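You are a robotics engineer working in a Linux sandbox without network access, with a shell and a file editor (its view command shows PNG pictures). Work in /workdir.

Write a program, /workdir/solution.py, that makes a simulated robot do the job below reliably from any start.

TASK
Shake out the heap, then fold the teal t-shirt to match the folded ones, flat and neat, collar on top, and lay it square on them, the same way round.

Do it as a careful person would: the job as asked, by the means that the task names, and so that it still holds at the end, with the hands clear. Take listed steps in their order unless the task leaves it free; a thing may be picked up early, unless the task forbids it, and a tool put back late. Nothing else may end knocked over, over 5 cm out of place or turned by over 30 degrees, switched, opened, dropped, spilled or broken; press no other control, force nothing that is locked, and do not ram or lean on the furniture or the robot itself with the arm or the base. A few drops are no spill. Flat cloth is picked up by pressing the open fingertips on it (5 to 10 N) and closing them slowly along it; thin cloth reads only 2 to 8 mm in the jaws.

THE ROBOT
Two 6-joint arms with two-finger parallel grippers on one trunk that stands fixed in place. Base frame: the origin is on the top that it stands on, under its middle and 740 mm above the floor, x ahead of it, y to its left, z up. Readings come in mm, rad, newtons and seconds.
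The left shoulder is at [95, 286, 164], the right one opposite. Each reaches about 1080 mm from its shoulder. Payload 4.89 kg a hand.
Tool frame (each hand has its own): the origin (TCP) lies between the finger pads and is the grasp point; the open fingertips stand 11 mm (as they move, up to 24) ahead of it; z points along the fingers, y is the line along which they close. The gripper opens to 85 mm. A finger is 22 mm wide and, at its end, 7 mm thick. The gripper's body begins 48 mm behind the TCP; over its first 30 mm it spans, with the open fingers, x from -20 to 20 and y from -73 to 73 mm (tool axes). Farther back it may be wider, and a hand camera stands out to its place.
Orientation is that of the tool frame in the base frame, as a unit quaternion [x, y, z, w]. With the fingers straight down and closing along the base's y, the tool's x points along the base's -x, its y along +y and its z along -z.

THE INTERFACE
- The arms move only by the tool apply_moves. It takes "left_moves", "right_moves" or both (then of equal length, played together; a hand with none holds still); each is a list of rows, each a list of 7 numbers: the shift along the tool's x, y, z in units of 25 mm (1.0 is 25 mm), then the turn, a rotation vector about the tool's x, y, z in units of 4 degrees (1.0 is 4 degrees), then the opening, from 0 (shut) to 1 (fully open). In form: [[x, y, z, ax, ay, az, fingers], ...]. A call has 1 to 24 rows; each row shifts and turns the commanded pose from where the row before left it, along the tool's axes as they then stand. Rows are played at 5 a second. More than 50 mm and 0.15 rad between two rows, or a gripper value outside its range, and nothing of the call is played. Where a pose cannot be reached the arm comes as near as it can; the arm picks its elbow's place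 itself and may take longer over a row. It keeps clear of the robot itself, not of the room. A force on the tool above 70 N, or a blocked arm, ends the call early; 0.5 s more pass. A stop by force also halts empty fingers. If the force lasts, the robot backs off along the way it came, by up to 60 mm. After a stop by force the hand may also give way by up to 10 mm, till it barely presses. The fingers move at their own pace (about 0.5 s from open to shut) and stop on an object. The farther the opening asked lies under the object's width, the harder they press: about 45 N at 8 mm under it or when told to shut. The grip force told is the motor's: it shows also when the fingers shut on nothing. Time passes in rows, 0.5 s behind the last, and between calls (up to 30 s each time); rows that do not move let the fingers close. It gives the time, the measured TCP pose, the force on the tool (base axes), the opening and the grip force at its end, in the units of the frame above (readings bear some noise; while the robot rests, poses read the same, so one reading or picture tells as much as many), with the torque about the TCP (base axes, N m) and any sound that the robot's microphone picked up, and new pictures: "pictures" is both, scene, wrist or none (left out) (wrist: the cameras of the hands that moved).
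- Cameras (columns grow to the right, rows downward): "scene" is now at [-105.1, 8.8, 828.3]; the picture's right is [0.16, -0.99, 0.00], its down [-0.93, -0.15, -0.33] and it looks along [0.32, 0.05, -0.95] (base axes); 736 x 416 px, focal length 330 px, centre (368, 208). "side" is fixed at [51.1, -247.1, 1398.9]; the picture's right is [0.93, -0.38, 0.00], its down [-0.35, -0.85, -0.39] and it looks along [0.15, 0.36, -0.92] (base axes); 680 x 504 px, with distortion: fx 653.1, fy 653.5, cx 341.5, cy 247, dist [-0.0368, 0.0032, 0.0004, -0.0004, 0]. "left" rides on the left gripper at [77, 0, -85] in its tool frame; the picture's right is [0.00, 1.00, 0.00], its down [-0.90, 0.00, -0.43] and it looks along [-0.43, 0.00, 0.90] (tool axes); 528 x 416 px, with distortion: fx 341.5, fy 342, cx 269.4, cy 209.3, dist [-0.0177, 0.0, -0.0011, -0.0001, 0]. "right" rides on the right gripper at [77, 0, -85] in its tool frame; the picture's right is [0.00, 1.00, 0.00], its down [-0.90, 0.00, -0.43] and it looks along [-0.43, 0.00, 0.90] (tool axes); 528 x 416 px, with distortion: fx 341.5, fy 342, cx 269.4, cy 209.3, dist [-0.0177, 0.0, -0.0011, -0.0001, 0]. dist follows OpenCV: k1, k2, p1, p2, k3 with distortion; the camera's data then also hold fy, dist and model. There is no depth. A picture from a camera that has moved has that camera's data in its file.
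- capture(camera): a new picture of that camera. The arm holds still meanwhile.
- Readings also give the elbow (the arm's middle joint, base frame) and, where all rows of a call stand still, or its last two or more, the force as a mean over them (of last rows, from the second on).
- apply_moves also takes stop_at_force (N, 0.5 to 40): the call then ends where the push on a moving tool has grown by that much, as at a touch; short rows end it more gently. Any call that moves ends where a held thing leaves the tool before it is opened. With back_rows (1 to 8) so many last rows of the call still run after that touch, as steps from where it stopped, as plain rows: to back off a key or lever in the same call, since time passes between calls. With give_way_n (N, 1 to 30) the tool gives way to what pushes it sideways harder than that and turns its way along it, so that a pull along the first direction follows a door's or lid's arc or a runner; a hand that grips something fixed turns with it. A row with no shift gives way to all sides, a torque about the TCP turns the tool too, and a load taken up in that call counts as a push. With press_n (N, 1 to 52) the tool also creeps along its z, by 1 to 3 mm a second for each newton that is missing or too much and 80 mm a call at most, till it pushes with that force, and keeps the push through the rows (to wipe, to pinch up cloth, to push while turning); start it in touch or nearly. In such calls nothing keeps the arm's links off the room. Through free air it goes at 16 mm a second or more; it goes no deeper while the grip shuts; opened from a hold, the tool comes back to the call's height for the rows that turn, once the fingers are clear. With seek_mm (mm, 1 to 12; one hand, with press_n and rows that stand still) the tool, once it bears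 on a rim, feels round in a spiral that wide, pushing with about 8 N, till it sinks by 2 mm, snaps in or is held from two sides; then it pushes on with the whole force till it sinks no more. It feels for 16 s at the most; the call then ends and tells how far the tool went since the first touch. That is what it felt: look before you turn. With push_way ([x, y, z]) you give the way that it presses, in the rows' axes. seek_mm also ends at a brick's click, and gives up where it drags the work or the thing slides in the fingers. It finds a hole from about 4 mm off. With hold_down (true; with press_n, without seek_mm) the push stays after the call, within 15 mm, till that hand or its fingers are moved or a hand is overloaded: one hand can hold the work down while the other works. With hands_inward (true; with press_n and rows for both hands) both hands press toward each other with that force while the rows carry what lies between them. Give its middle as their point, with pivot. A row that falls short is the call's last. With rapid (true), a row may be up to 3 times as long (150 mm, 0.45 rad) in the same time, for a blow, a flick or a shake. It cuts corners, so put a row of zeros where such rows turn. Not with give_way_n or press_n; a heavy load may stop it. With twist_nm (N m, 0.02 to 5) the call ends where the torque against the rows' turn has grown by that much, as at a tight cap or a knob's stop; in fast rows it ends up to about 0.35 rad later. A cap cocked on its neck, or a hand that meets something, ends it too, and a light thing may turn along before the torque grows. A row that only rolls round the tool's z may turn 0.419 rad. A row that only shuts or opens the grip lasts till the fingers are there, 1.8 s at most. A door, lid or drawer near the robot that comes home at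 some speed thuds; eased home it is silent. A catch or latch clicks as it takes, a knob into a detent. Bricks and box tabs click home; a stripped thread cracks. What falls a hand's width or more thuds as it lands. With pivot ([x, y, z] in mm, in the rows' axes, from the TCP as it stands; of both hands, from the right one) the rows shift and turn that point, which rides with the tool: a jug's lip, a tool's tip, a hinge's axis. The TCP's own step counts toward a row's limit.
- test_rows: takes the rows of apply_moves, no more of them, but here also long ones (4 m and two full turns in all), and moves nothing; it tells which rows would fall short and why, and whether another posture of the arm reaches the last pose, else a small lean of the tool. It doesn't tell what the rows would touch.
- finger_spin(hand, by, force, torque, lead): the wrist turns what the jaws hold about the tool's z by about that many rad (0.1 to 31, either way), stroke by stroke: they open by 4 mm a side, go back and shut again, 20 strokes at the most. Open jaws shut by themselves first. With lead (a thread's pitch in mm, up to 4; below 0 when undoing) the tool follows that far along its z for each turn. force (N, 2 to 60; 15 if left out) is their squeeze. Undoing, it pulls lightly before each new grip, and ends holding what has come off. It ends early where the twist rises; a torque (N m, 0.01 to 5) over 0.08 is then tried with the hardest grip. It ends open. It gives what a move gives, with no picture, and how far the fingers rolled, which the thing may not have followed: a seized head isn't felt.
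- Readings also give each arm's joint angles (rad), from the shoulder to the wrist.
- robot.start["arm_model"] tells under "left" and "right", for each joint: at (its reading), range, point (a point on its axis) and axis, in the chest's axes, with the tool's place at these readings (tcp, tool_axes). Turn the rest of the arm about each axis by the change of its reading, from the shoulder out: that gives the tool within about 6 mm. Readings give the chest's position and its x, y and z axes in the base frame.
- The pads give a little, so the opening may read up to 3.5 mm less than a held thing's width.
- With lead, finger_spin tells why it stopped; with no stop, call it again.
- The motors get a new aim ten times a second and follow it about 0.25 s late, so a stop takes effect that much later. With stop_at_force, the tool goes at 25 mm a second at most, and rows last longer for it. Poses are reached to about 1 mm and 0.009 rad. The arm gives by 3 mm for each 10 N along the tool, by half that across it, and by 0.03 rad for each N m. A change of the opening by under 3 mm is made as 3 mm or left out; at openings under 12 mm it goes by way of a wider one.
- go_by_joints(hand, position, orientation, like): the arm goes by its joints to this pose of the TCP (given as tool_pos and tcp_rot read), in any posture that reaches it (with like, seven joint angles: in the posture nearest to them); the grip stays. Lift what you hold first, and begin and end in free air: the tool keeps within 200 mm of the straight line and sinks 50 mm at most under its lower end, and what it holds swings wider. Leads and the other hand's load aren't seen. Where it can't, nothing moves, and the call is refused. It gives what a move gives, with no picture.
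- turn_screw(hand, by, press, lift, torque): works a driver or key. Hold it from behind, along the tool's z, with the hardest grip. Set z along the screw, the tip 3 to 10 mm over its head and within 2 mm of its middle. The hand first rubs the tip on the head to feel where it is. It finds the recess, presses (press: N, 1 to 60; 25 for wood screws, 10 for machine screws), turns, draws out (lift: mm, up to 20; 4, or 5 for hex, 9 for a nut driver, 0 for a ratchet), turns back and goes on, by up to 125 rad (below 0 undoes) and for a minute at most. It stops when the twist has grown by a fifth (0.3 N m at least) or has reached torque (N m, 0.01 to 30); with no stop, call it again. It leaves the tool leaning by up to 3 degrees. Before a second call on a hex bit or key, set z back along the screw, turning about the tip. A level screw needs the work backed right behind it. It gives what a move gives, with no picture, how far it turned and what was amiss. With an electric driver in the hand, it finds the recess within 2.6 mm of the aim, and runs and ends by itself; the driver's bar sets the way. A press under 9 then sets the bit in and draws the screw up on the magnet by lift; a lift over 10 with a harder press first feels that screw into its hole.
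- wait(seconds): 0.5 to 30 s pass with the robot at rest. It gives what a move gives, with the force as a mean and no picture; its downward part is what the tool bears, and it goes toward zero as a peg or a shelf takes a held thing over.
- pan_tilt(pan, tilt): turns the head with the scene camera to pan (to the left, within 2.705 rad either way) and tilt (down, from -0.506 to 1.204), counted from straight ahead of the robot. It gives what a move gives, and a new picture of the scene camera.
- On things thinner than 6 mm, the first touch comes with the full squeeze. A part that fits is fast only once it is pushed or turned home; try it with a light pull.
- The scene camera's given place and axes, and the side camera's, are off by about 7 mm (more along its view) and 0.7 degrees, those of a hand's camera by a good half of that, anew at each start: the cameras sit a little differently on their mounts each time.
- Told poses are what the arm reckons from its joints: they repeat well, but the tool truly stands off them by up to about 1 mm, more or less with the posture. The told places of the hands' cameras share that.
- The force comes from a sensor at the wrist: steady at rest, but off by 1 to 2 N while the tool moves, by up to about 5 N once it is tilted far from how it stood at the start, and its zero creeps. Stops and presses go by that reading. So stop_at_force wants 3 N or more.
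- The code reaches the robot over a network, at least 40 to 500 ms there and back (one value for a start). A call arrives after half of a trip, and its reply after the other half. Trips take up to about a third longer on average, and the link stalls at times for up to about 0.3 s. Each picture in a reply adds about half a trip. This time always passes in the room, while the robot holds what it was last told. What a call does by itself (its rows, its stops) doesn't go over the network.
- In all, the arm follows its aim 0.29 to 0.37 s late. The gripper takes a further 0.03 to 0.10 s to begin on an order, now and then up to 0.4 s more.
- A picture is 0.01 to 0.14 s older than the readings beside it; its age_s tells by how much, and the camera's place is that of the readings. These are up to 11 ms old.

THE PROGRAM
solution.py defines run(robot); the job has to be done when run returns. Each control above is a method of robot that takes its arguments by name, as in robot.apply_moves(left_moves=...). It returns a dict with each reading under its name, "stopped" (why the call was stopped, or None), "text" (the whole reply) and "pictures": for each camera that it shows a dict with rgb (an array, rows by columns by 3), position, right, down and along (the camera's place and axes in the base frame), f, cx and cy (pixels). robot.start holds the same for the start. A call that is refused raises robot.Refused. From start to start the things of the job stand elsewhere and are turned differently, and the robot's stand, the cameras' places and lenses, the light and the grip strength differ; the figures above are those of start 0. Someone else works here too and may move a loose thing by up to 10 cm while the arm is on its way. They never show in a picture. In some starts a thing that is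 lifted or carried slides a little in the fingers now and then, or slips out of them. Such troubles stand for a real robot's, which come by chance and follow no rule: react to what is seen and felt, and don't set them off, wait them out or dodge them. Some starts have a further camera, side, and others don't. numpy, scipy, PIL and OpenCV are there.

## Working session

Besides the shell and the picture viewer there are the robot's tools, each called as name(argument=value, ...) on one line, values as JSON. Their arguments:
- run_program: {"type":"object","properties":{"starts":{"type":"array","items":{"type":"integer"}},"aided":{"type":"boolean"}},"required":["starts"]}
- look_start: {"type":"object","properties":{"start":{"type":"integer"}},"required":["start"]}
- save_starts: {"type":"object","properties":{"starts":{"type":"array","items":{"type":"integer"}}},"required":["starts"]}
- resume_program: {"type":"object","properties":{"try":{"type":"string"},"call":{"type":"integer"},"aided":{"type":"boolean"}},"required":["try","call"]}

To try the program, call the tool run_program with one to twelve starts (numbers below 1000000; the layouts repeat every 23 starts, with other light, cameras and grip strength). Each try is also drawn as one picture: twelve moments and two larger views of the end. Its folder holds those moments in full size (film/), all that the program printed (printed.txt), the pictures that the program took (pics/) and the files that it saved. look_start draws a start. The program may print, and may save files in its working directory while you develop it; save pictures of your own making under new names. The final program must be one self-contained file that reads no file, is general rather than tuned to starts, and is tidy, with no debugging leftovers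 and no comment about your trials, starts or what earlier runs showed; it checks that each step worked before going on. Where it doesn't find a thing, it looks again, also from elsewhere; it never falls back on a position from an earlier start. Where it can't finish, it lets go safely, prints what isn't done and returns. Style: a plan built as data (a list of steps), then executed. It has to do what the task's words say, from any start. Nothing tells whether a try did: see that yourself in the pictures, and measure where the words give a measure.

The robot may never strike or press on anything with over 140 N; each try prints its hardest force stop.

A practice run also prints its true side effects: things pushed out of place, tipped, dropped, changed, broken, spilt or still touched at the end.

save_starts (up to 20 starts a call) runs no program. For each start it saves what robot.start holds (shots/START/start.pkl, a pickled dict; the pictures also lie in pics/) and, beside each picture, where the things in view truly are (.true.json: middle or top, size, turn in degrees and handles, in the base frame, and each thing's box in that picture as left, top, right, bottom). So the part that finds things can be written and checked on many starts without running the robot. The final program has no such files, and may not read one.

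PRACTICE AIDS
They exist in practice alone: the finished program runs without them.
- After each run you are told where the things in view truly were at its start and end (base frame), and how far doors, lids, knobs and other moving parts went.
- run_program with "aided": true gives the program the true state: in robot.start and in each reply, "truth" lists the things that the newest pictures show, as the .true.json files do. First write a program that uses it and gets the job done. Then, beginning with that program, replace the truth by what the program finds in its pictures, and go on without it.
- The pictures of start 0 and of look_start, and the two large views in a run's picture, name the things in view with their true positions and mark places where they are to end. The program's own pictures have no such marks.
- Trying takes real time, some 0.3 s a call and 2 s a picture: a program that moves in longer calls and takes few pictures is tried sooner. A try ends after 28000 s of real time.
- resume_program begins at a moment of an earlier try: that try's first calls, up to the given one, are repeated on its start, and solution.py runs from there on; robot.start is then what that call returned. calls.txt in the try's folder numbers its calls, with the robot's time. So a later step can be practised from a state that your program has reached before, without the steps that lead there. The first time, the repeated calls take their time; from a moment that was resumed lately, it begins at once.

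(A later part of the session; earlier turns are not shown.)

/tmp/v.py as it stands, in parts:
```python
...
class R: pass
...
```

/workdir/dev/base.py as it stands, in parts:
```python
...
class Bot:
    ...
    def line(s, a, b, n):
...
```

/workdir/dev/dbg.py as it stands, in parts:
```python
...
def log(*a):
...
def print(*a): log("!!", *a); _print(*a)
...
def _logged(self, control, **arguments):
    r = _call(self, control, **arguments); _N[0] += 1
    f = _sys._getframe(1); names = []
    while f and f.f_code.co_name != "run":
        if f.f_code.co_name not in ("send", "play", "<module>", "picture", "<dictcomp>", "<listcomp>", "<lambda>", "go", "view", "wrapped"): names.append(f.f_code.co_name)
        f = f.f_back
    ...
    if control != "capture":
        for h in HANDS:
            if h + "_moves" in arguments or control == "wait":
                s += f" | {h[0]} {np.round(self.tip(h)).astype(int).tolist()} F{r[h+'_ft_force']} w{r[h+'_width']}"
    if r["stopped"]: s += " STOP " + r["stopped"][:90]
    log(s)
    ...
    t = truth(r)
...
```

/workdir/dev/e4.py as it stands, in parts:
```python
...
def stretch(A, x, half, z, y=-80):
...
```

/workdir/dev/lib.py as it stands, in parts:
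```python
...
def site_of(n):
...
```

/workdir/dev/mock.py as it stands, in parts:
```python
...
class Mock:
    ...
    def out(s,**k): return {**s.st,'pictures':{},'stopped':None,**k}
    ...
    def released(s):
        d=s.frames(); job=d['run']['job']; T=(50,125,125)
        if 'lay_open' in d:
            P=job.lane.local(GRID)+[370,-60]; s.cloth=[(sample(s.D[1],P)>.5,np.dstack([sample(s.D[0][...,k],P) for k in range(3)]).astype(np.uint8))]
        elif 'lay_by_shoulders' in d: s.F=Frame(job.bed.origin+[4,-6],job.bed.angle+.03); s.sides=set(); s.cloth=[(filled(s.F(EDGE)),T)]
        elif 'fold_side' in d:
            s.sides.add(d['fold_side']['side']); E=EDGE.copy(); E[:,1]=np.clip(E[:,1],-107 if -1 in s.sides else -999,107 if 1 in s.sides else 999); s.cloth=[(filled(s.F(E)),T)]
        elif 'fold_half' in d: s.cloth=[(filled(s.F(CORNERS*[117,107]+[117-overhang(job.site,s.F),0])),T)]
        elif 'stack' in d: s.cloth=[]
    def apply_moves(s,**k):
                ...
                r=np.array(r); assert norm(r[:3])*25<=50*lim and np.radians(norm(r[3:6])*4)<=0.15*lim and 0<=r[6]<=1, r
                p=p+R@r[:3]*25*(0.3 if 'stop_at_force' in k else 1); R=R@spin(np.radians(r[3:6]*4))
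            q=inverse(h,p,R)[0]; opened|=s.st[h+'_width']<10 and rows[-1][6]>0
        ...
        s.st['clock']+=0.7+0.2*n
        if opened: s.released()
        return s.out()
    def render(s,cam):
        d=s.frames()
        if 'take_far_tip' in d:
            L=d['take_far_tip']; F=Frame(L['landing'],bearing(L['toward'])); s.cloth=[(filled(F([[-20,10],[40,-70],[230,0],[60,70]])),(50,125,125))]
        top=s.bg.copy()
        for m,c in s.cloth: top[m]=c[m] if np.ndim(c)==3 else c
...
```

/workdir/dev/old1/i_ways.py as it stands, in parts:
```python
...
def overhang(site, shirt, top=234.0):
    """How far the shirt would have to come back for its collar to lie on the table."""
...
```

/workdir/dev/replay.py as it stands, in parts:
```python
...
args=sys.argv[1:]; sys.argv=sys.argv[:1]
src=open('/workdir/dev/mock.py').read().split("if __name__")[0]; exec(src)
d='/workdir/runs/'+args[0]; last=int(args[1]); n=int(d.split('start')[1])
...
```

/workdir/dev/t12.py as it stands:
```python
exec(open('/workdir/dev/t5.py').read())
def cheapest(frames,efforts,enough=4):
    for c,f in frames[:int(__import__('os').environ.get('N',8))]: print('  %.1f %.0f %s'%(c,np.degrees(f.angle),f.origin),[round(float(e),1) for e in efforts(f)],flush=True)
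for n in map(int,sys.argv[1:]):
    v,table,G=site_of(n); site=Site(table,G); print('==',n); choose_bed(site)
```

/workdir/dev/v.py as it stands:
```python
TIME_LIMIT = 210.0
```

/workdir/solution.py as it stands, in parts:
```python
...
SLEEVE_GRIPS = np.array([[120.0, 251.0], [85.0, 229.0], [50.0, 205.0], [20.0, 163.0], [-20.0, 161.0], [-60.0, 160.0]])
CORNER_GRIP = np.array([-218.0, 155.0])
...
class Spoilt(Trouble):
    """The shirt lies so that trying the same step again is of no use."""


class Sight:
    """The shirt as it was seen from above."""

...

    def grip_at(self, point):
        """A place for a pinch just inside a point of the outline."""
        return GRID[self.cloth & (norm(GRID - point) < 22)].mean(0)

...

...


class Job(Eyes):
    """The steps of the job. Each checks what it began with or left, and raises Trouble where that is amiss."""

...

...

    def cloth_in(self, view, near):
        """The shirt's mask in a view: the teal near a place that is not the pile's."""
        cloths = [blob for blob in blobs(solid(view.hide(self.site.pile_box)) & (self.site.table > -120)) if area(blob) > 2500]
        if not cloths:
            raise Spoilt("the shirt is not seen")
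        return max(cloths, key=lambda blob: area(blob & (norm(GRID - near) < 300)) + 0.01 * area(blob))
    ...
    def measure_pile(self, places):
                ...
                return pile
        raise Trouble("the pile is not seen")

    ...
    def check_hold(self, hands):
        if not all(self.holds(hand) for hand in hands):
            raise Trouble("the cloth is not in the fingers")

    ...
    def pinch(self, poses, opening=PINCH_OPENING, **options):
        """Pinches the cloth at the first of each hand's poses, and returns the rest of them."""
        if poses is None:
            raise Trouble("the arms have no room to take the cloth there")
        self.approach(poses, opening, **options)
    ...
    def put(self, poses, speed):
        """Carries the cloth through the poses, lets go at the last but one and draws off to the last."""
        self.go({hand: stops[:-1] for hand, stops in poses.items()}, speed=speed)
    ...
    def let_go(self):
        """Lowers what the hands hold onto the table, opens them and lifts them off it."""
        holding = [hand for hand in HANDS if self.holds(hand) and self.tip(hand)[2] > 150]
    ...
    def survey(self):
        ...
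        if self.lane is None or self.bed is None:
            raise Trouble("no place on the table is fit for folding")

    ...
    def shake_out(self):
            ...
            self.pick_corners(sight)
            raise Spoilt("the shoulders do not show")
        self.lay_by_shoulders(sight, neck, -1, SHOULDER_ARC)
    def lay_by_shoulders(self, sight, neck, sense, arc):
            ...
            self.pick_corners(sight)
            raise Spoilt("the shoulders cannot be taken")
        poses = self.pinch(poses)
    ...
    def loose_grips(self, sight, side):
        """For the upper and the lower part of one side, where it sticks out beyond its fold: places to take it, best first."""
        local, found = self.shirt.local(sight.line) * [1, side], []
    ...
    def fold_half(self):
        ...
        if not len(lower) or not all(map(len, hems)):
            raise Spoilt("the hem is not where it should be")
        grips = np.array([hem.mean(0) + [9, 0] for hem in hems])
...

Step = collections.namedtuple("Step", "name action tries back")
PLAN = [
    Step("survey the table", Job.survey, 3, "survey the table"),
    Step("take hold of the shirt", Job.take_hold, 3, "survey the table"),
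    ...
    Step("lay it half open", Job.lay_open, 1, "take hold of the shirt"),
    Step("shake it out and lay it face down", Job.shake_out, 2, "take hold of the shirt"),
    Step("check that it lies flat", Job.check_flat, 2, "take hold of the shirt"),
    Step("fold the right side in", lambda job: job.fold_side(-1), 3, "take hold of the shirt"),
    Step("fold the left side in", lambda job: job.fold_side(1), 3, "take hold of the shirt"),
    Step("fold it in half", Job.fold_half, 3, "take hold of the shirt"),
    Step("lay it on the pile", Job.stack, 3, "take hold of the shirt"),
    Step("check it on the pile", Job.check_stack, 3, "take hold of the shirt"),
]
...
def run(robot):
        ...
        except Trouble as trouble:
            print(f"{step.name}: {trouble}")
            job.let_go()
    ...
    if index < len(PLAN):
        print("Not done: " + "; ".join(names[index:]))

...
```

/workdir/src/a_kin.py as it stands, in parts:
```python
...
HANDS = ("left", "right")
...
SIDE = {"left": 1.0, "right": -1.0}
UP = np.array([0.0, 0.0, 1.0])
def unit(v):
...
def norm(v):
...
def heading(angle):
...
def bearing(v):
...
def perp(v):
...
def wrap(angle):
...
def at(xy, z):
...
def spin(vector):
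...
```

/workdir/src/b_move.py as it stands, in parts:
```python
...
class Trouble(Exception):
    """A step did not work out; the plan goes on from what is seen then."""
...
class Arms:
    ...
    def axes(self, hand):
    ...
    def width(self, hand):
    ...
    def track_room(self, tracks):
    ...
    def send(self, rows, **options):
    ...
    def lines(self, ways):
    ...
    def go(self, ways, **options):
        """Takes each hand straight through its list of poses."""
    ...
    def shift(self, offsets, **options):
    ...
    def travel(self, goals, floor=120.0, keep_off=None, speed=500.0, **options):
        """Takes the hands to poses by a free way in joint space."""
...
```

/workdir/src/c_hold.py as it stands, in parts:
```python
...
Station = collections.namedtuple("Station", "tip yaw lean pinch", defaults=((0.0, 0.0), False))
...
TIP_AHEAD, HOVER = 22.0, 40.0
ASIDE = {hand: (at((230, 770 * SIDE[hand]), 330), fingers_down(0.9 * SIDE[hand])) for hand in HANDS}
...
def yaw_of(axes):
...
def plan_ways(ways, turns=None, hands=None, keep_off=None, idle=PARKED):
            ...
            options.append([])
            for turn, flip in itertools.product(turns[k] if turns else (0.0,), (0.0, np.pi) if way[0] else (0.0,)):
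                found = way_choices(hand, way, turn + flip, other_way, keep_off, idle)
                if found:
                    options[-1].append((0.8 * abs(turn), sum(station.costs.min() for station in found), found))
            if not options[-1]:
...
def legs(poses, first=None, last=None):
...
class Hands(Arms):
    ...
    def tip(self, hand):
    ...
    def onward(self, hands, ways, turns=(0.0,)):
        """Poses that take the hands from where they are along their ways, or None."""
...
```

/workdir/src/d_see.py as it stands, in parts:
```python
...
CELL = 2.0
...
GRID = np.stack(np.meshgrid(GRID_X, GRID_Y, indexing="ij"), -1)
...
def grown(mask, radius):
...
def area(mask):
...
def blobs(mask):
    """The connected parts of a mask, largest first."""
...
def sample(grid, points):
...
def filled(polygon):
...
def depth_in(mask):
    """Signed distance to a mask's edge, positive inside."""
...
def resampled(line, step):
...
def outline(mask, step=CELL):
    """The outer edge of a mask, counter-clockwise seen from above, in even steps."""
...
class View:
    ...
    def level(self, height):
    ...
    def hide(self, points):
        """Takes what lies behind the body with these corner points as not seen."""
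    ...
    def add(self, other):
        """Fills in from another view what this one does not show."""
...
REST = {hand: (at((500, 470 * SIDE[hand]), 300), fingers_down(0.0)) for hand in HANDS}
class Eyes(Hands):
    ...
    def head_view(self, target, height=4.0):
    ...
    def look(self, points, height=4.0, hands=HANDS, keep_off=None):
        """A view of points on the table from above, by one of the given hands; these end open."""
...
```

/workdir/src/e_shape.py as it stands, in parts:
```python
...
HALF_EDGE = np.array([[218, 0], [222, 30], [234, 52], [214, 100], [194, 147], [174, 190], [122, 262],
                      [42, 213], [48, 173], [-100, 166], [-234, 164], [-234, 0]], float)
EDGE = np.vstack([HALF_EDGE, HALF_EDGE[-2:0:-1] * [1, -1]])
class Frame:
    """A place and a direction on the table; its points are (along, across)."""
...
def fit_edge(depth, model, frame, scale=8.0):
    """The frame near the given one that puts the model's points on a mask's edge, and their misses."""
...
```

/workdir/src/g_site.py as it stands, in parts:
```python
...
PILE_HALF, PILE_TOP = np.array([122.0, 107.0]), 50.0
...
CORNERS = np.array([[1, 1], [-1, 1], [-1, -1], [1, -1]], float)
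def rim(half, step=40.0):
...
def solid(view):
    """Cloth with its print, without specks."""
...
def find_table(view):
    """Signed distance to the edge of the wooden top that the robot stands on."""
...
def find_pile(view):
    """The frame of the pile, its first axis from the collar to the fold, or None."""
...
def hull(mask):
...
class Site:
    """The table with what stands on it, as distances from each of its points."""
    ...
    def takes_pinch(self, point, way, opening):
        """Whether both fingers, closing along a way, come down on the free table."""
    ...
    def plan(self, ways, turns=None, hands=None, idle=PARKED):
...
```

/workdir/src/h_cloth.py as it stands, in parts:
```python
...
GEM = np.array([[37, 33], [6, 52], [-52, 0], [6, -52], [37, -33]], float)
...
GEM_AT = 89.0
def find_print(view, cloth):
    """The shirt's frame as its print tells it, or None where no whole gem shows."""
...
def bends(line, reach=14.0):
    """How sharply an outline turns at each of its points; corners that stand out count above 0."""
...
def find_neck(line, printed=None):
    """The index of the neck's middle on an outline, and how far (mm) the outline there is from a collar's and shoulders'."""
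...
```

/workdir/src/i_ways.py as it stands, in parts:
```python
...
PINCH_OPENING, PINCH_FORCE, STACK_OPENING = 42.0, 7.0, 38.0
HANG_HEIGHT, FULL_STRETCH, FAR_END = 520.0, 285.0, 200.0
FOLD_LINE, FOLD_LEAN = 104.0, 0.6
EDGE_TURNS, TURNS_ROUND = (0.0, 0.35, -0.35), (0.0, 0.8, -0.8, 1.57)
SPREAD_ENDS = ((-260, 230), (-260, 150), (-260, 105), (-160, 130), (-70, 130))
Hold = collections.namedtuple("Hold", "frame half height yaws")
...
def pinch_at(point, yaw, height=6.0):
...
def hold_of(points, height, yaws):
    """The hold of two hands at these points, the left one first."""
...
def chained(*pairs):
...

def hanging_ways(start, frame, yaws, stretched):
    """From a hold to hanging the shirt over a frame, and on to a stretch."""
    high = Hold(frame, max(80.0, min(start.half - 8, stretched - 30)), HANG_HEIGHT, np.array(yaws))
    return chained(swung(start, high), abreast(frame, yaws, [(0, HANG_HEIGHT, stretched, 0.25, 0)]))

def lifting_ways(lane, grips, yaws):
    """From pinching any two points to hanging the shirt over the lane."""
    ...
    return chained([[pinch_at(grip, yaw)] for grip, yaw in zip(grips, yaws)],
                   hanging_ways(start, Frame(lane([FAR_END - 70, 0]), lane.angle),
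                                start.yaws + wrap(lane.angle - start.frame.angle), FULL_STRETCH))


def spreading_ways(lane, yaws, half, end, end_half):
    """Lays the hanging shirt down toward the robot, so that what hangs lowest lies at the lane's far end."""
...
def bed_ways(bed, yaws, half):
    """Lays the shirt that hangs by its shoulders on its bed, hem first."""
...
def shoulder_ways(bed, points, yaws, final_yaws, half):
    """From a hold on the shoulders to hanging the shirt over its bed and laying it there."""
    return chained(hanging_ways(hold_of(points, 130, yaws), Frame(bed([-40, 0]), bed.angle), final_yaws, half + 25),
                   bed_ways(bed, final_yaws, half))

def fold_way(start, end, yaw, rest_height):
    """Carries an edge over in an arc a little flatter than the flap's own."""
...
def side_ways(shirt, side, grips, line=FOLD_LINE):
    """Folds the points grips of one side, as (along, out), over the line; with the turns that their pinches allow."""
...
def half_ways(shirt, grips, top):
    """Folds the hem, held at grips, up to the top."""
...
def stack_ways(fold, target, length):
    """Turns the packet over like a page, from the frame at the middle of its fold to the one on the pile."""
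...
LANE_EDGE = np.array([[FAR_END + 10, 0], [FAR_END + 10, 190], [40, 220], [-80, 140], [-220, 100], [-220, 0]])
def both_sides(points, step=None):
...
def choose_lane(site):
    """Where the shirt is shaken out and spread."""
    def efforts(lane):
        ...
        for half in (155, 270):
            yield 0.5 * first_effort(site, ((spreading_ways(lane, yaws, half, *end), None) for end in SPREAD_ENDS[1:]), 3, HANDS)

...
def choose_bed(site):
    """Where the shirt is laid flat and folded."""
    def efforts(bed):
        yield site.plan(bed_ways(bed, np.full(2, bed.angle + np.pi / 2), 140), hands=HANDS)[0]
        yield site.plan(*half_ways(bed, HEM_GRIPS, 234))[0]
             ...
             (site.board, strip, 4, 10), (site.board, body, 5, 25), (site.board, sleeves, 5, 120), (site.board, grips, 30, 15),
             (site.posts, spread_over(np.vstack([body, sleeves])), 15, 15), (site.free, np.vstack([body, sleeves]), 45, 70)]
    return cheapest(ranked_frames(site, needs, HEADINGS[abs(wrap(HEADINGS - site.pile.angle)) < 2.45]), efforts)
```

```bash
cd /workdir; export OMP_NUM_THREADS=1; sed -i 's/spread_over(np.vstack(\[body, sleeves\])), 15, 15)/spread_over(np.vstack([body, sleeves])), 10, 5)/' src/i_ways.py
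(python3 dev/t12.py 7 15 > /tmp/o1 2>&1 &  python3 dev/t12.py 17 10 > /tmp/o2 2>&1; wait); cat /tmp/o1 /tmp/o2
```

```text
== 7
  7.0 -65 [246.  46.] [1.8, 3.2, 1.7, 2.3, 4.1]
  7.6 -65 [234.  58.] [2.1, 3.4, 100.0, 2.9, 4.3]
  8.4 -60 [246.  52.] [1.1, 3.7, 1.7, 2.7, 4.4]
  8.6 -65 [234.  76.] [100.0, 3.4, 100.0, 3.1, 4.0]
  8.9 -70 [240.  46.] [2.6, 3.7, 1.7, 2.3, 4.3]
  8.9 -70 [234.  70.] [2.6, 3.6, 100.0, 100.0, 4.3]
  9.2 -60 [252.  34.] [2.0, 3.6, 1.5, 1.9, 4.0]
  9.5 -65 [222.  88.] [100.0, 3.4, 100.0, 100.0, 4.4]
== 15
  11.6 45 [222. -98.] [2.0, 4.5, 3.0, 100.0, 4.0]
  12.2 50 [228. -86.] [1.7, 5.1, 3.0, 100.0, 4.0]
  12.2 45 [ 204. -122.] [2.4, 100.0, 3.6, 100.0, 4.4]
  13.2 45 [234. -86.] [3.0, 4.8, 3.0, 100.0, 3.6]
  13.5 -50 [264.  34.] [0.7, 4.6, 1.2, 3.0, 3.0]
  13.6 50 [ 210. -104.] [1.9, 4.2, 5.6, 100.0, 4.5]
  13.7 -55 [258.  34.] [3.2, 3.6, 1.0, 2.2, 3.0]
  14.3 50 [240. -74.] [3.2, 5.0, 3.0, 100.0, 3.6]
== 17
  14.4 45 [ 204. -122.] [2.8, 100.0, 3.6, 100.0, 4.4]
  15.7 45 [ 216. -110.] [2.3, 5.3, 3.3, 100.0, 4.2]
  18.1 -100 [ 78. 118.] [100.0, 100.0, 100.0, 100.0, 100.0]
  18.2 40 [ 210. -116.] [3.3, 5.1, 3.0, 100.0, 4.0]
  18.2 50 [ 210. -110.] [2.2, 4.9, 8.3, 100.0, 4.5]
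  18.7 50 [ 192. -128.] [100.0, 100.0, 100.0, 100.0, 4.7]
  20.3 45 [228. -98.] [2.5, 4.9, 3.0, 100.0, 3.9]
  20.6 -100 [102. 112.] [100.0, 100.0, 12.4, 100.0, 100.0]
== 10
  20.7 45 [ 198. -122.] [3.3, 100.0, 3.5, 100.0, 4.8]
  22.4 45 [ 216. -110.] [2.6, 4.8, 3.3, 100.0, 4.4]
  23.0 -75 [  48. -140.] [100.0, 100.0, 5.7, 100.0, 3.8]
  23.2 -90 [  36. -146.] [100.0, 100.0, 3.8, 100.0, 100.0]
  23.9 95 [  54. -122.] [100.0, 100.0, 100.0, 100.0, 100.0]
  24.3 -80 [  42. -140.] [5.0, 100.0, 4.7, 100.0, 3.8]
  24.4 -90 [  54. -146.] [100.0, 100.0, 3.0, 100.0, 3.9]
  24.4 120 [126. -86.] [100.0, 100.0, 100.0, 7.9, 100.0]
```

```bash
cd /workdir; export OMP_NUM_THREADS=1; cat > /tmp/a.py <<'E'
exec(open('/workdir/dev/t5.py').read())
for n,bed in ((17,Frame((216,-110),np.radians(45))),):
    v,table,G=site_of(n); site=Site(table,G); print('==',n)
    for side in (1,-1):
        print(side,[(g.tolist(),bool(site.takes_pinch(bed(g*[1,side]),bed.axes[1],42)),round(float(sample(site.table,bed(g*[1,side]))))) for g in [*SLEEVE_GRIPS,CORNER_GRIP]])
        for g in [*SLEEVE_GRIPS,CORNER_GRIP,[-170,155],[100,140],[185,135]]: print(g,[round(site.plan(*side_ways(bed,side,[g]),hands=(h,))[0],1) for h in HANDS],round(site.plan(*side_ways(bed,side,[g,CORNER_GRIP]))[0],1))
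E
python3 /tmp/a.py
```

```text
== 17
1 [([120.0, 251.0], True, 270), ([85.0, 229.0], True, 289), ([165.0, 192.0], True, 302), ([50.0, 205.0], True, 279), ([20.0, 163.0], True, 288), ([-20.0, 161.0], False, 261), ([-218.0, 155.0], True, 125)]
[120. 251.] [0.0, 0.0] 3.3
[ 85. 229.] [0.0, 0.9] 3.3
[165. 192.] [0.0, 0.0] 3.3
[ 50. 205.] [0.4, 1.5] 3.7
[ 20. 163.] [1.2, 2.1] 4.5
[-20. 161.] [2.9, 4.8] 6.2
[-218.  155.] [100.0, np.float64(3.3)] 100.0
[-170, 155] [3.8, 2.5] 100.0
[100, 140] [0.0, 0.0] 3.3
[185, 135] [0.0, 0.0] 3.3
-1 [([120.0, 251.0], False, -88), ([85.0, 229.0], False, -66), ([165.0, 192.0], False, -30), ([50.0, 205.0], False, -44), ([20.0, 163.0], False, -2), ([-20.0, 161.0], False, -1), ([-218.0, 155.0], False, 1)]
[120. 251.] [0.0, 0.0] 100.0
[ 85. 229.] [0.0, 0.0] 100.0
[165. 192.] [0.0, 0.0] 100.0
[ 50. 205.] [0.1, 0.0] 100.0
[ 20. 163.] [0.4, 0.0] 100.0
[-20. 161.] [0.9, 0.0] 100.0
[-218.  155.] [100.0, 100.0] 100.0
[-170, 155] [3.6, 2.6] 100.0
[100, 140] [0.0, 0.0] 100.0
[185, 135] [0.0, 0.0] 100.0
```

```bash
cd /workdir; python3 - <<'E'
s=open('src/c_hold.py').read()
s=s.replace("(0.0, np.pi) if way[0] else (0.0,))","(0.0, np.pi) if way[0] and way[0].pinch else (0.0,))").replace("0.8 * abs(turn), sum","0.4 * abs(wrap(2 * turn)), sum")
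open('src/c_hold.py','w').write(s)
s=open('src/i_ways.py').read()
s=s.replace('''def hanging_ways(start, frame, yaws, stretched):
    """From a hold to hanging the shirt over a frame, and on to a stretch."""
    high = Hold(frame, max(80.0, min(start.half - 8, stretched - 30)), HANG_HEIGHT, np.array(yaws))
    return''','''def hanging_ways(start, frame, yaws, slack, stretched):
    """From a hold to hanging the shirt over a frame with slack, and on to a stretch; both as half spans."""
    high = Hold(frame, slack, HANG_HEIGHT, np.array(yaws))
    return''')
s=s.replace("start.yaws + wrap(lane.angle - start.frame.angle), FULL_STRETCH))","start.yaws + wrap(lane.angle - start.frame.angle),\n                                np.clip(start.half - 8, 70, FULL_STRETCH - 30), FULL_STRETCH))")
s=s.replace("hanging_ways(start, Frame(lane([FAR_END - 70, 0]), lane.angle),\n                                start","hanging_ways(start, Frame(lane([FAR_END - 70, 0]), lane.angle), start")
s=s.replace("final_yaws, half + 25)","final_yaws, half - 18, half + 25)")
s=s.replace("EDGE_TURNS, TURNS_ROUND = (0.0, 0.35, -0.35), (0.0, 0.8, -0.8, 1.57)","EDGE_TURNS, TURNS_ROUND, EITHER_WAY = (0.0, 0.35, -0.35), (0.0, 0.8, -0.8, 1.57), (0.0, np.pi)")
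s=s.replace("(spreading_ways(lane, yaws, half, *end), None)","(spreading_ways(lane, yaws, half, *end), [EITHER_WAY] * 2)").replace("140), hands=HANDS)[0]","140), [EITHER_WAY] * 2, HANDS)[0]")
s=s.replace('''def fold_way(''','''def plan_shoulders(site, bed, grips, yaws, half, down):
    """Poses for taking the shirt by its shoulders and laying it on its bed; down points from them into the shirt.

    Where the arms would have to cross, one hand first carries its shoulder round the other one: its poses come first."""
    start = hold_of(grips, 0, yaws)
    square = start.yaws + wrap(2 * (start.frame.angle + np.pi / 2 - start.yaws)) / 2
    pinches = [[pinch_at(grip, yaw)] for grip, yaw in zip(grips, yaws)]
    if abs(start.frame.angle if abs(start.frame.angle) <= np.pi else wrap(start.frame.angle)) < 2.1:
        ways = shoulder_ways(bed, grips, yaws, square + wrap(bed.angle - start.frame.angle), half)
        _, poses = site.plan(chained(pinches, ways), [EDGE_TURNS] * 2, HANDS)
        if poses:
            return None, poses
    found = []
    for first, second in ((0, 1), (1, 0)):
        points, halfway, turns = np.array(grips), np.array(yaws), [EDGE_TURNS] * 2
        points[first] = grips[second] + 170 * down
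        angle = hold_of(points, 0, yaws).frame.angle
        turn = wrap(angle - start.frame.angle) + wrap(bed.angle - angle)
        halfway[first] += turn / 2
        ways = shoulder_ways(bed, points, halfway, square + turn, half)
        carried = [Station(at(grips[first], 100), yaws[first]), Station(at(points[first], 130), halfway[first])]
        _, lead = site.plan([pinches[first] + carried + ways[first][1:]], turns, (HANDS[first],))
        if lead and abs(wrap(angle)) < 2.1:
            turns[first] = (yaw_of(lead[HANDS[first]][0][1]) - yaws[first],)
            cost, poses = site.plan(chained([ways[k][:1] if k == first else pinches[k] for k in range(2)], ways), turns, HANDS)
            if poses:
                found.append((cost, first, {hand: stops[:2] + poses[hand][:1] for hand, stops in lead.items()}, poses))
    return min(found)[2:] if found else (None, None)


def fold_way(''')
s=s.replace("abs(start.frame.angle if abs(start.frame.angle) <= np.pi else wrap(start.frame.angle))","abs(wrap(start.frame.angle))")
open('src/i_ways.py','w').write(s)
E
cat > src/j_job.py <<'E'


# ---------------------------------------------------------------- the job

BODY = both_sides(HALF_EDGE[8:11], 12)
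HEM = resampled(np.array([[-234.0, 150.0], [-234.0, -150.0]]), 12)
SHOULDERS = both_sides(HALF_EDGE[:5], 12)
SHOULDER_ARCS, NECK_MISFIT, STICKS_OUT = (150, 132, 114), 2.9, 128.0
SPREAD_TURNS = (0.0, 0.0, 0.0, 0.0, np.pi / 2, 0.0, 0.0, -np.pi / 2)


class Spoilt(Trouble):
    """The shirt lies so that trying the same step again is of no use."""


class Sight:
    """The shirt as it was seen from above."""

    def __init__(self, view, cloth):
        self.view, self.cloth = view, cloth
        self.line, self.depth = outline(cloth), depth_in(cloth)

    def grip_at(self, point):
        """A place for a pinch just inside a point of the outline."""
        return GRID[self.cloth & (norm(GRID - point) < 22)].mean(0)

    def tangent(self, index):
        return unit(self.line[(index + 8) % len(self.line)] - self.line[(index - 8) % len(self.line)])

    def ink(self):
        return area(grown(self.cloth, -8) & self.view.seen & ~self.view.teal & ~self.view.wood)

    def peaks(self, score, apart):
        """Indices on the outline with the highest scores, each well apart from those before it."""
        while np.isfinite(score.max()):
            index = int(np.argmax(score))
            yield index
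            score = np.where(norm(self.line - self.line[index]) < apart, -np.inf, score)


class Job(Eyes):
    """The steps of the job. Each checks what it began with or left, and raises Trouble where that is amiss."""

    def __init__(self, robot):
        super().__init__(robot)
        self.site = self.lane = self.bed = self.shirt = self.sight = self.region = None
        self.lowest, self.spreads, self.lays = 0.0, 0, 0

    # looking

    def cloth_in(self, view, near):
        """The shirt's mask in a view: the teal near a place that is not the pile's."""
        cloths = [blob for blob in blobs(solid(view.hide(self.site.pile_box)) & (self.site.table > -120)) if area(blob) > 2500]
        if not cloths:
            raise Trouble("the shirt is not seen")
        return max(cloths, key=lambda blob: area(blob & (norm(GRID - near) < 300)) + 0.01 * area(blob))

    def expect(self, frame, shape):
        points = frame(resampled(np.vstack([shape, shape[:1]]), 70))
        self.region = points[sample(self.site.table, points) > -40]

    def see(self, height=4.0):
        """The shirt, seen anew unless it has not been touched since."""
        if self.sight is None:
            if self.region is None:
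                self.travel(ASIDE, opening=dict.fromkeys(HANDS, 1.0))
                rough = self.cloth_in(self.head_view((300, 0, 0), 15.0), self.lane.origin)
                self.region = outline(grown(hull(rough), 60), 70)
            points, self.region = self.region, None
            view = self.look(points, height)
            cloth = self.cloth_in(view, points.mean(0))
            unseen = grown(cloth, 8) & ~view.seen & (self.site.free > 12) & (self.site.board > 30)
            if area(unseen) > 500:
                view.add(self.look(GRID[unseen].mean(0) + rim(np.array([120, 120]), 60), height).hide(self.site.pile_box))
                cloth = self.cloth_in(view, points.mean(0))
            self.sight, self.region = Sight(view, cloth), outline(grown(hull(cloth), 30), 70)
        return self.sight

    def measure_pile(self, places):
        for place in places:
            pile = measure_pile(self.look(place + rim(PILE_HALF + 45, 60), PILE_TOP - 5))
            if pile is not None:
                return pile
        raise Trouble("the pile is not seen")

    # handling

    def holds(self, hand):
        return self.opening[hand] == 0 and self.width(hand) > 1.0

    def check_hold(self, hands):
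        if not all(self.holds(hand) for hand in hands):
            raise Trouble("the cloth is not in the fingers")

    def pinch(self, poses, opening=PINCH_OPENING, others=ASIDE, floor=120.0):
        """Pinches the cloth at the first of each hand's poses, and returns the rest of them."""
        if poses is None:
            raise Trouble("the arms have no room to take the cloth there")
        self.sight = None
        hover = {hand: (stops[0][0] + HOVER * UP, stops[0][1]) for hand, stops in poses.items()}
        self.travel({**others, **hover}, floor, opening=dict.fromkeys(poses, opening / 85))
        self.go(legs(poses, None, 1))
        self.send({hand: [[0] * 6 + [opening / 85]] * 2 + [[0] * 7] for hand in poses}, press_n=PINCH_FORCE)
        self.check_hold(poses)
        return legs(poses, 1)

    def put(self, poses, speed):
        """Carries the cloth through the poses, lets go at the last but one and draws off to the last."""
        self.go(legs(poses, None, -1), speed=speed)
        self.grip(dict.fromkeys(poses, 0.4))
        self.go(legs(poses, -1))

    def hang(self, poses):
        """Lifts the shirt through the poses, draws it taut on the way to the last of them and shakes it.

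        Returns half the span at which it was taut."""
        self.go(legs(poses, None, -1), speed=350)
        self.check_hold(HANDS)
        self.go(legs(poses, -1), stop_at_force=3, speed=60)
        self.check_hold(HANDS)
        span = self.tip("left") - self.tip("right")
        stroke = at(-90 * perp(unit(span[:2])), 30)
        if self.track_room(self.lines({hand: [(self.place(hand) + stroke, self.axes(hand))] for hand in HANDS})) < 0:
            stroke = 80 * UP
        shifts = [0 * stroke] + [stroke, 0 * stroke, -stroke, 0 * stroke] * 2 + [0 * stroke] * 2
        self.send({hand: [[*self.axes(hand).T @ shift / 25, 0, 0, 0, 0] for shift in [-10 * SIDE[hand] * unit(span)] + shifts]
                   for hand in HANDS}, rapid=True)
        self.check_hold(HANDS)
        return norm(span) / 2

    def lay(self, poses):
        self.go(legs(poses, None, 1), rest=3)
        self.check_hold(HANDS)
        self.put(legs(poses, 1), 240)

    def let_go(self):
        """Lowers what the hands hold onto the table, opens them and lifts them off it."""
        holding = tuple(hand for hand in HANDS if self.holds(hand) and self.tip(hand)[2] > 150)
        shut = [hand for hand in HANDS if self.opening[hand] < 0.9]
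        with contextlib.suppress(Trouble):
            if holding:
                self.region, self.lowest = None, self.lane.angle
                middle = np.mean([self.tip(hand)[:2] for hand in holding], 0)
                for end in (-60, 30):
                    poses = self.onward(holding, [[Station(at(0.7 * (self.tip(hand)[:2] - middle) + self.lane([along, 0]), z), self.yaw(hand))
                                                   for along, z in ((FAR_END - 80, self.tip(hand)[2]), (end, 70))] for hand in holding], TURNS_ROUND)
                    if poses:
                        self.go(poses)
                        break
        with contextlib.suppress(Trouble):
            if shut:
                self.sight = None
                self.grip(dict.fromkeys(shut, 0.5))
                self.shift({hand: max(5.0, 150 - self.tip(hand)[2]) * UP for hand in shut})

    # the steps

    def survey(self):
        self.keep_off = self.sight = None
        self.travel(ASIDE, opening=dict.fromkeys(HANDS, 1.0))
        view = self.head_view((300, 0, 0), 0.0)
        table, rough = find_table(view), find_pile(view.level(PILE_TOP - 5))
        places = ([] if rough is None else [rough.origin]) + [np.array([330.0, y]) for y in (400, -400, 0)]
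        self.site = Site(table, self.measure_pile(places))
        self.keep_off = self.site.pile_rods
        self.lane, self.bed = choose_lane(self.site), choose_bed(self.site)
        if self.lane is None or self.bed is None:
            raise Trouble("no place on the table is fit for folding")
        self.lowest, self.region = self.lane.angle, outline(grown(hull(self.cloth_in(view, self.lane.origin)), 60), 70)

    def corner_grips(self, sight, direction):
        """Pinches at the corners that lie farthest in a direction, as (score, place, yaw, turns)."""
        score = sight.line @ heading(direction) + 30 * bends(sight.line, 20.0)
        score = np.where(sample(self.site.free, sight.line) > 5, score, -np.inf)
        for index in itertools.islice(sight.peaks(score, 40), 6):
            grip, yaw = sight.grip_at(sight.line[index]), bearing(sight.tangent(index))
            turns = [turn for turn in TURNS_ROUND if self.site.takes_pinch(grip, perp(heading(yaw + turn)), PINCH_OPENING)]
            if turns:
                yield score[index], grip, yaw, turns

    def fetch(self, sight):
        """Takes the shirt wherever one hand can, and lifts it; it is let down on the lane."""
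        depth = np.minimum(sight.depth + 15, self.site.free - 15)
        spots = GRID[depth >= min(25.0, depth.max())]
        for spot in spots[self.dice.integers(len(spots), size=12)]:
            _, poses = self.site.plan([[pinch_at(spot, 0.0, 12), Station(at(spot, 380), 0.0)]], [TURNS_ROUND])
            if poses:
                self.go(self.pinch(poses), speed=350)
                break
        raise Trouble("the shirt cannot be taken with both hands")

    def shake_out(self):
        """Takes the shirt by the two corners that hung lowest, stretches it, shakes it and spreads it out."""
        sight = self.see()
        direction = self.lowest + SPREAD_TURNS[self.spreads % len(SPREAD_TURNS)]
        pairs = [pair for pair in itertools.product(*(self.corner_grips(sight, direction + side * 0.9) for side in (1, -1)))
                 if norm(pair[0][1] - pair[1][1]) > 110]
        for pair in sorted(pairs, key=lambda pair: -pair[0][0] - pair[1][0])[:8]:
            _, grips, yaws, turns = zip(*sorted(pair, key=lambda corner: -corner[1] @ perp(heading(self.lane.angle / 2))))
            _, poses = self.site.plan(lifting_ways(self.lane, np.array(grips), yaws), turns, HANDS)
            if poses:
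                break
        else:
            return self.fetch(sight)
        self.spreads, self.lays = self.spreads + 1, 0
        half = self.hang(self.pinch(poses)) - 8
        for end in SPREAD_ENDS:
            ways = spreading_ways(self.lane, [self.yaw(hand) for hand in HANDS], half, *end)
            if all(sample(self.site.free, way[-2].tip) > 20 for way in ways):
                poses = self.onward(HANDS, ways, TURNS_ROUND[:3])
                if poses:
                    self.expect(self.lane, np.vstack([LANE_EDGE, LANE_EDGE[::-1] * [1, -1]]) * [1.12, 1.25])
                    self.lowest = self.lane.angle
                    return self.lay(poses)
        raise Trouble("the arms have no room to spread the shirt")

    def lay_flat(self):
        """Takes the shirt by its shoulders, shakes it and lays it face down on its bed."""
        sight = self.see()
        printed = find_print(sight.view, sight.cloth)
        neck, misfit = find_neck(sight.line, printed)
        if misfit > NECK_MISFIT or self.lays >= 3:
            raise Spoilt("the shoulders do not show")
        sense = -1 if sight.ink() > 300 else 1
        for arc in SHOULDER_ARCS:
            spots = [(neck + side * sense * int(arc / CELL)) % len(sight.line) for side in (1, -1)]
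            inward = np.array([perp(sight.tangent(spot)) for spot in spots])
            grips, half = sight.line[spots] + 8 * inward, 0.94 * arc
            if all(self.site.takes_pinch(grip, way, PINCH_OPENING) for grip, way in zip(grips, inward)):
                lead, poses = plan_shoulders(self.site, self.bed, grips, [bearing(sight.tangent(spot)) for spot in spots], half,
                                             sense * perp(unit(grips[0] - grips[1])))
                if poses:
                    break
        else:
            raise Spoilt("the shoulders cannot be taken")
        self.lays += 1
        if lead:
            self.go(self.pinch(lead), speed=200)
            self.pinch({hand: stops for hand, stops in poses.items() if hand not in lead}, others={}, floor=200.0)
        else:
            self.pinch(poses)
        planned = bed_ways(self.bed, (0, 0), half)
        count = len(planned[0])
        actual = bed_ways(self.bed, (0, 0), self.hang(legs(poses, 1, -count)) - 3)
        self.expect(self.bed, EDGE * 1.06)
        self.lowest = self.bed.angle + np.pi
        self.lay({hand: [(place + new.tip - old.tip, axes) for (place, axes), new, old in zip(poses[hand][-count:], *ways)]
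                  for hand, *ways in zip(HANDS, actual, planned)})
        self.shirt = self.bed

    def refit(self, sight, model):
        """Fits the shirt's frame to the points of a model that lie on the open table; returns their misses."""
        clear = depth_in(sight.view.seen)
        for scale in (20.0, 8.0):
            points = model[(sample(self.site.free, self.shirt(model)) > 5) & (sample(clear, self.shirt(model)) > 8)]
            if len(points) < 10:
                raise Spoilt("too little of the shirt is seen")
            self.shirt, misses = fit_edge(sight.depth, points, self.shirt, scale)
        return misses

    def flatness(self, sight):
        misses = self.refit(sight, np.vstack([BODY, HEM, SHOULDERS]))
        local = self.shirt.local(sight.line)
        sleeves = [filled(self.shirt(np.array([[190, 175], [122, 262], [42, 213], [48, 175]]) * [1, side])) for side in (1, -1)]
        return (np.percentile(np.abs(misses), 85), np.ptp(local[abs(local[:, 1]) < 70, 0]), sight.ink(),
                min(area(sleeve & (sight.cloth | ~sight.view.seen | (self.site.table < 0))) / area(sleeve) for sleeve in sleeves))

    def check_flat(self):
        miss, length, ink, sleeve = self.flatness(self.see())
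        if miss > 15 or length < 445 or ink > 300 or sleeve < 0.25:
            raise Spoilt("the shirt does not lie flat and face down")

    def loose_grips(self, sight, side):
        """For the upper and the lower part of one side, where it sticks out beyond its fold: places to take it, best first."""
        local, found = self.shirt.local(sight.line) * [1, side], []
        for region, slant in ((local[:, 0] > -70, 0.15), (local[:, 0] <= -70, -0.25)):
            score = np.where(region & (local[:, 1] > STICKS_OUT), local @ [slant, 1], -np.inf)
            grips = (sight.grip_at(sight.line[index]) for index in sight.peaks(score, 25))
            found.append([self.shirt.local(grip) * [1, side] for grip in
                          itertools.islice((grip for grip in grips if self.site.takes_pinch(grip, self.shirt.axes[1], PINCH_OPENING)), 4)])
        return [grips for grips in found if grips]

    def fold_side(self, side):
        for attempt in range(4):
            sight = self.see(8.0)
            model = np.vstack([BODY, HEM, SHOULDERS])
            self.refit(sight, model[(abs(model[:, 1]) < 90) | ((side == -1) & (model[:, 1] > 0))])
            found = self.loose_grips(sight, side)
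            if not found:
                return
            pairs = sorted(itertools.product(*map(enumerate, found)), key=lambda pair: sum(rank for rank, _ in pair))
            options = [[grip for _, grip in pair] for pair in pairs[:6]] + [[grip] for grips in found for grip in grips[:2]]
            plans = (self.site.plan(*side_ways(self.shirt, side, grips))[1] for grips in options)
            self.put(self.pinch(next((poses for poses in plans if poses), None)), 140)
        raise Spoilt("the side does not stay folded")

    def fold_half(self):
        sight = self.see(8.0)
        local = self.shirt.local(sight.line)
        lower = local[(local[:, 0] > -215) & (local[:, 0] < -150)]
        if not len(lower):
            raise Spoilt("the hem is not where it should be")
        hems = [local[(abs(local[:, 1] - across) < 12) & (local[:, 0] < 0)] for across in (lower[:, 1].max() - 22, lower[:, 1].min() + 22)]
        grips = np.array([hem.mean(0) + [9, 0] for hem in hems])
        self.put(self.pinch(self.site.plan(*half_ways(self.shirt, grips, local[:, 0].max()))[1]), 160)
        self.expect(self.shirt, CORNERS * [150, 140] + [117, 0])

    def stack(self):
        self.site = Site(self.site.table, self.measure_pile([self.site.pile.origin]))
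        self.keep_off = self.site.pile_rods
        sight = self.see(14.0)
        middle, misses = fit_edge(sight.depth, rim(np.array([117.0, 107.0]), 10), Frame(self.shirt([117, 0]), self.shirt.angle))
        local = middle.local(sight.line)
        fold, top = (np.median(local[(abs(local[:, 1]) < 80) & (end * local[:, 0] > 0), 0]) for end in (-1, 1))
        ways, turns = stack_ways(Frame(middle([fold, 0]), middle.angle), Frame(self.site.pile([119, 0]), self.site.pile.angle), 238)
        poses = self.pinch(self.site.plan(ways, turns)[1], STACK_OPENING)
        self.go(legs(poses, None, -5), speed=180, rest=2)
        self.put(legs(poses, -5), 120)

    def check_stack(self):
        view = self.look(self.site.pile(rim(PILE_HALF + 45, 60)), PILE_TOP + 15)

    def clear(self):
        self.travel(REST, opening=dict.fromkeys(HANDS, 1.0))


Step = collections.namedtuple("Step", "name action tries back")
PLAN = [
    Step("survey the table", Job.survey, 3, "survey the table"),
    Step("shake out the shirt", Job.shake_out, 5, "survey the table"),
    Step("lay it face down", Job.lay_flat, 2, "shake out the shirt"),
    Step("check that it lies flat", Job.check_flat, 2, "lay it face down"),
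    Step("fold the right side in", lambda job: job.fold_side(-1), 3, "shake out the shirt"),
    Step("fold the left side in", lambda job: job.fold_side(1), 3, "shake out the shirt"),
    Step("fold it in half", Job.fold_half, 3, "shake out the shirt"),
    Step("lay it on the pile", Job.stack, 3, "shake out the shirt"),
    Step("check it on the pile", Job.check_stack, 3, "shake out the shirt"),
]
TIME_LIMIT, MOST_TROUBLES = 1500.0, 80


def run(robot):
    job, names = Job(robot), [step.name for step in PLAN]
    index, tries, troubles = 0, 0, 0
    while index < len(PLAN) and troubles < MOST_TROUBLES and job.now["clock"] < TIME_LIMIT:
        step = PLAN[index]
        try:
            step.action(job)
            index, tries = index + 1, 0
        except Trouble as trouble:
            print(f"{step.name}: {trouble}")
            job.let_go()
            tries, troubles = tries + 1, troubles + 1
            if isinstance(trouble, Spoilt) or tries >= step.tries:
                index, tries = names.index(step.back), 0
    job.let_go()
    with contextlib.suppress(Trouble):
        job.clear()
    if index < len(PLAN):
        print("Not done: " + "; ".join(names[index:]))
E
python3 - <<'E'
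s=open('/workdir/dev/dbg.py').read()
s=s.replace('''    if r["stopped"]: s += " STOP " + r["stopped"][:90]''','''    if r["stopped"]: s += " STOP " + r["stopped"][:70]
    for l in r.get("text", "").splitlines():
        if "out of reach" in l: s += " SHORT " + l[:10] + l[l.find("(row"):]''')
s+='''
def _watch(owner, name, show):
    inner = owner[name] if isinstance(owner, dict) else getattr(owner, name)
    def wrapped(*a, **k):
        r = inner(*a, **k); log("    ", name, show(r, *a)); return r
    owner.__setitem__(name, wrapped) if isinstance(owner, dict) else setattr(owner, name, wrapped)
_watch(globals(), "find_neck", lambda r, line, printed=None: f"{line[r[0]].round()} misfit {r[1]:.1f} print {printed is not None}")
_watch(globals(), "choose_bed", lambda r, site: r and (r.origin, round(np.degrees(r.angle))))
_watch(globals(), "choose_lane", lambda r, site: r and (r.origin, round(np.degrees(r.angle))))
_watch(globals(), "plan_shoulders", lambda r, *a: (r[0] and list(r[0]), r[1] is not None))
_watch(Job, "flatness", lambda r, *a: np.round(r, 2).tolist())
_watch(Job, "hang", lambda r, *a: round(r))
'''
open('/workdir/dev/dbg.py','w').write(s)
s=open('/workdir/dev/mock.py').read()
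a=s.index("        if 'lay_open' in d:"); b=s.index("        elif 'fold_side' in d:")
s=s[:a]+'''        if 'shake_out' in d:
            F=Frame(job.lane([-35,0]),job.lane.angle); m=filled(F(EDGE*[1,1])); P=F.local(GRID); m&=(P[...,0]>-130)&(job.site.posts>0)
            s.cloth=[(m,T)]+([(filled(F(GEM+[GEM_AT,0])),(120,70,170))] if int(os.environ.get('UP',1)) else [])
        elif 'lay_flat' in d: s.F=Frame(job.bed.origin+[4,-6],job.bed.angle+.03); s.sides=set(); s.cloth=[(filled(s.F(EDGE)),T)]
'''+s[b:]
s=s.replace("[117-overhang(job.site,s.F),0]","[117,0]")
a=s.index("        if 'take_far_tip' in d:"); b=s.index("        top=s.bg.copy()")
s=s[:a]+s[b:]
s=s.replace("(0.3 if 'stop_at_force' in k else 1)","(0.45 if 'stop_at_force' in k else 1)").replace("R=R@spin(np.radians(r[3:6]*4))","R=R@spin(np.radians(r[3:6]*4)*(0.45 if 'stop_at_force' in k else 1))")
s=s.replace("        if opened: s.released()\n        return s.out()","        if opened: s.released()\n        return s.out(stopped='force' if 'stop_at_force' in k else None)")
open('/workdir/dev/mock.py','w').write(s)
E
echo 'TIME_LIMIT = 300.0' > dev/v.py; dev/mk.sh dev/v.py; export OMP_NUM_THREADS=1; (timeout 500 python3 dev/mock.py 11 7 6 > /tmp/o1 2>&1 &  timeout 500 python3 dev/mock.py 0 1 19 > /tmp/o2 2>&1; wait); cat /tmp/o1 /tmp/o2; grep -v '^#' /tmp/mock/m_start{11,7,6,0,1,19}/log.txt | cut -c11-200 | head -70
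```

```text
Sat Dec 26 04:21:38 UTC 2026
== 11 clock 133 cpu 16
shake out the shirt: the arms have no room to spread the shirt
shake out the shirt: the arms have no room to spread the shirt
shake out the shirt: the arms have no room to spread the shirt
shake out the shirt: the arms have no room to spread the shirt
shake out the shirt: the arms have no room to spread the shirt
shake out the shirt: the arms have no room to spread the shirt
shake out the shirt: the arms have no room to spread the shirt
shake out the shirt: the arms have no room to spread the shirt
shake out the shirt: the arms have no room to spread the shirt
shake out the shirt: the arms have no room to spread the shirt
shake out the shirt: the arms have no room to spread the shirt
Not done: shake out the shirt; lay it face down; check that it lies flat; fold the right side in; fold the left side in; fold it in half; lay it on the pile; check it on the pile
== 7 clock 312 cpu 49
== 6 clock 134 cpu 25
== 0 clock 134 cpu 19
== 1 clock 133 cpu 17
shake out the shirt: the arms have no room to spread the shirt
shake out the shirt: the arms have no room to spread the shirt
shake out the shirt: the arms have no room to spread the shirt
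shake out the shirt: the arms have no room to spread the shirt
shake out the shirt: the arms have no room to spread the shirt
shake out the shirt: the arms have no room to spread the shirt
shake out the shirt: the arms have no room to spread the shirt
shake out the shirt: the arms have no room to spread the shirt
shake out the shirt: the arms have no room to spread the shirt
shake out the shirt: the arms have no room to spread the shirt
shake out the shirt: the arms have no room to spread the shirt
Not done: shake out the shirt; lay it face down; check that it lies flat; fold the right side in; fold the left side in; fold it in half; lay it on the pile; check it on the pile
== 19 clock 307 cpu 55
m_start11/log.txt:     choose_lane (array([330.,  -2.]), 0)
m_start11/log.txt:     choose_bed (array([348., -32.]), -5)
m_start11/log.txt:     hang 167
m_start11/log.txt:     find_neck [514.  -1.] misfit 0.4 print True
m_start11/log.txt:     plan_shoulders (['right'], True)
m_start11/log.txt:     hang 142
m_start11/log.txt:     flatness [1.75, 467.58, 0.0, 0.95]
m_start7/log.txt:     choose_lane (array([162., -26.]), 30)
m_start7/log.txt:     choose_bed (array([246.,  46.]), -65)
m_start7/log.txt:     hang 167
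m_start7/log.txt:!! shake out the shirt: the arms have no room to spread the shirt
m_start7/log.txt:     hang 167
m_start7/log.txt:!! shake out the shirt: the arms have no room to spread the shirt
m_start7/log.txt:     hang 167
m_start7/log.txt:!! shake out the shirt: the arms have no room to spread the shirt
m_start7/log.txt:     hang 167
m_start7/log.txt:!! shake out the shirt: the arms have no room to spread the shirt
m_start7/log.txt:     hang 178
m_start7/log.txt:!! shake out the shirt: the arms have no room to spread the shirt
m_start7/log.txt:     choose_lane (array([162., -26.]), 30)
m_start7/log.txt:     choose_bed (array([246.,  46.]), -65)
m_start7/log.txt:     hang 167
m_start7/log.txt:!! shake out the shirt: the arms have no room to spread the shirt
m_start7/log.txt:     hang 167
m_start7/log.txt:!! shake out the shirt: the arms have no room to spread the shirt
m_start7/log.txt:     hang 168
m_start7/log.txt:!! shake out the shirt: the arms have no room to spread the shirt
m_start7/log.txt:     hang 167
m_start7/log.txt:!! shake out the shirt: the arms have no room to spread the shirt
m_start7/log.txt:     hang 167
m_start7/log.txt:!! shake out the shirt: the arms have no room to spread the shirt
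m_start7/log.txt:     choose_lane (array([162., -26.]), 30)
m_start7/log.txt:     choose_bed (array([246.,  46.]), -65)
m_start7/log.txt:     hang 167
m_start7/log.txt:!! shake out the shirt: the arms have no room to spread the shirt
m_start7/log.txt:!! Not done: shake out the shirt; lay it face down; check that it lies flat; fold the right side in; fold the left side in; fold it in half; lay it on the pile; check it on 
m_start6/log.txt:     choose_lane (array([354.,  52.]), 0)
m_start6/log.txt:     choose_bed (array([336., 184.]), 35)
m_start6/log.txt:     hang 170
m_start6/log.txt:     find_neck [538.  52.] misfit 0.4 print True
m_start6/log.txt:     plan_shoulders (['left'], True)
m_start6/log.txt:     hang 142
m_start6/log.txt:     flatness [1.68, 466.7, 0.0, 0.96]
m_start0/log.txt:     choose_lane (array([258.,  82.]), 25)
m_start0/log.txt:     choose_bed (array([282.,  70.]), -60)
m_start0/log.txt:     hang 167
m_start0/log.txt:     find_neck [424. 161.] misfit -0.1 print True
m_start0/log.txt:     plan_shoulders (None, False)
m_start0/log.txt:     plan_shoulders (None, False)
m_start0/log.txt:     plan_shoulders (['left'], True)
m_start0/log.txt:     hang 109
m_start0/log.txt:     flatness [1.46, 468.73, 0.0, 0.97]
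m_start1/log.txt:     choose_lane (array([ 270., -140.]), 0)
m_start1/log.txt:     choose_bed (array([ 252., -176.]), -30)
m_start1/log.txt:     hang 173
m_start1/log.txt:     find_neck [ 454. -139.] misfit 0.3 print True
m_start1/log.txt:     plan_shoulders (['right'], True)
m_start1/log.txt:     hang 142
m_start1/log.txt:     flatness [1.51, 466.43, 0.0, 0.97]
m_start19/log.txt:     choose_lane (array([186., -26.]), 50)
m_start19/log.txt:     choose_bed (array([240.,  52.]), -65)
m_start19/log.txt:     hang 167
m_start19/log.txt:!! shake out the shirt: the arms have no room to spread the shirt
m_start19/log.txt:     hang 167
m_start19/log.txt:!! shake out the shirt: the arms have no room to spread the shirt
m_start19/log.txt:     hang 167
m_start19/log.txt:!! shake out the shirt: the arms have no room to spread the shirt
m_start19/log.txt:     hang 167
m_start19/log.txt:!! shake out the shirt: the arms have no room to spread the shirt
m_start19/log.txt:     hang 176
```

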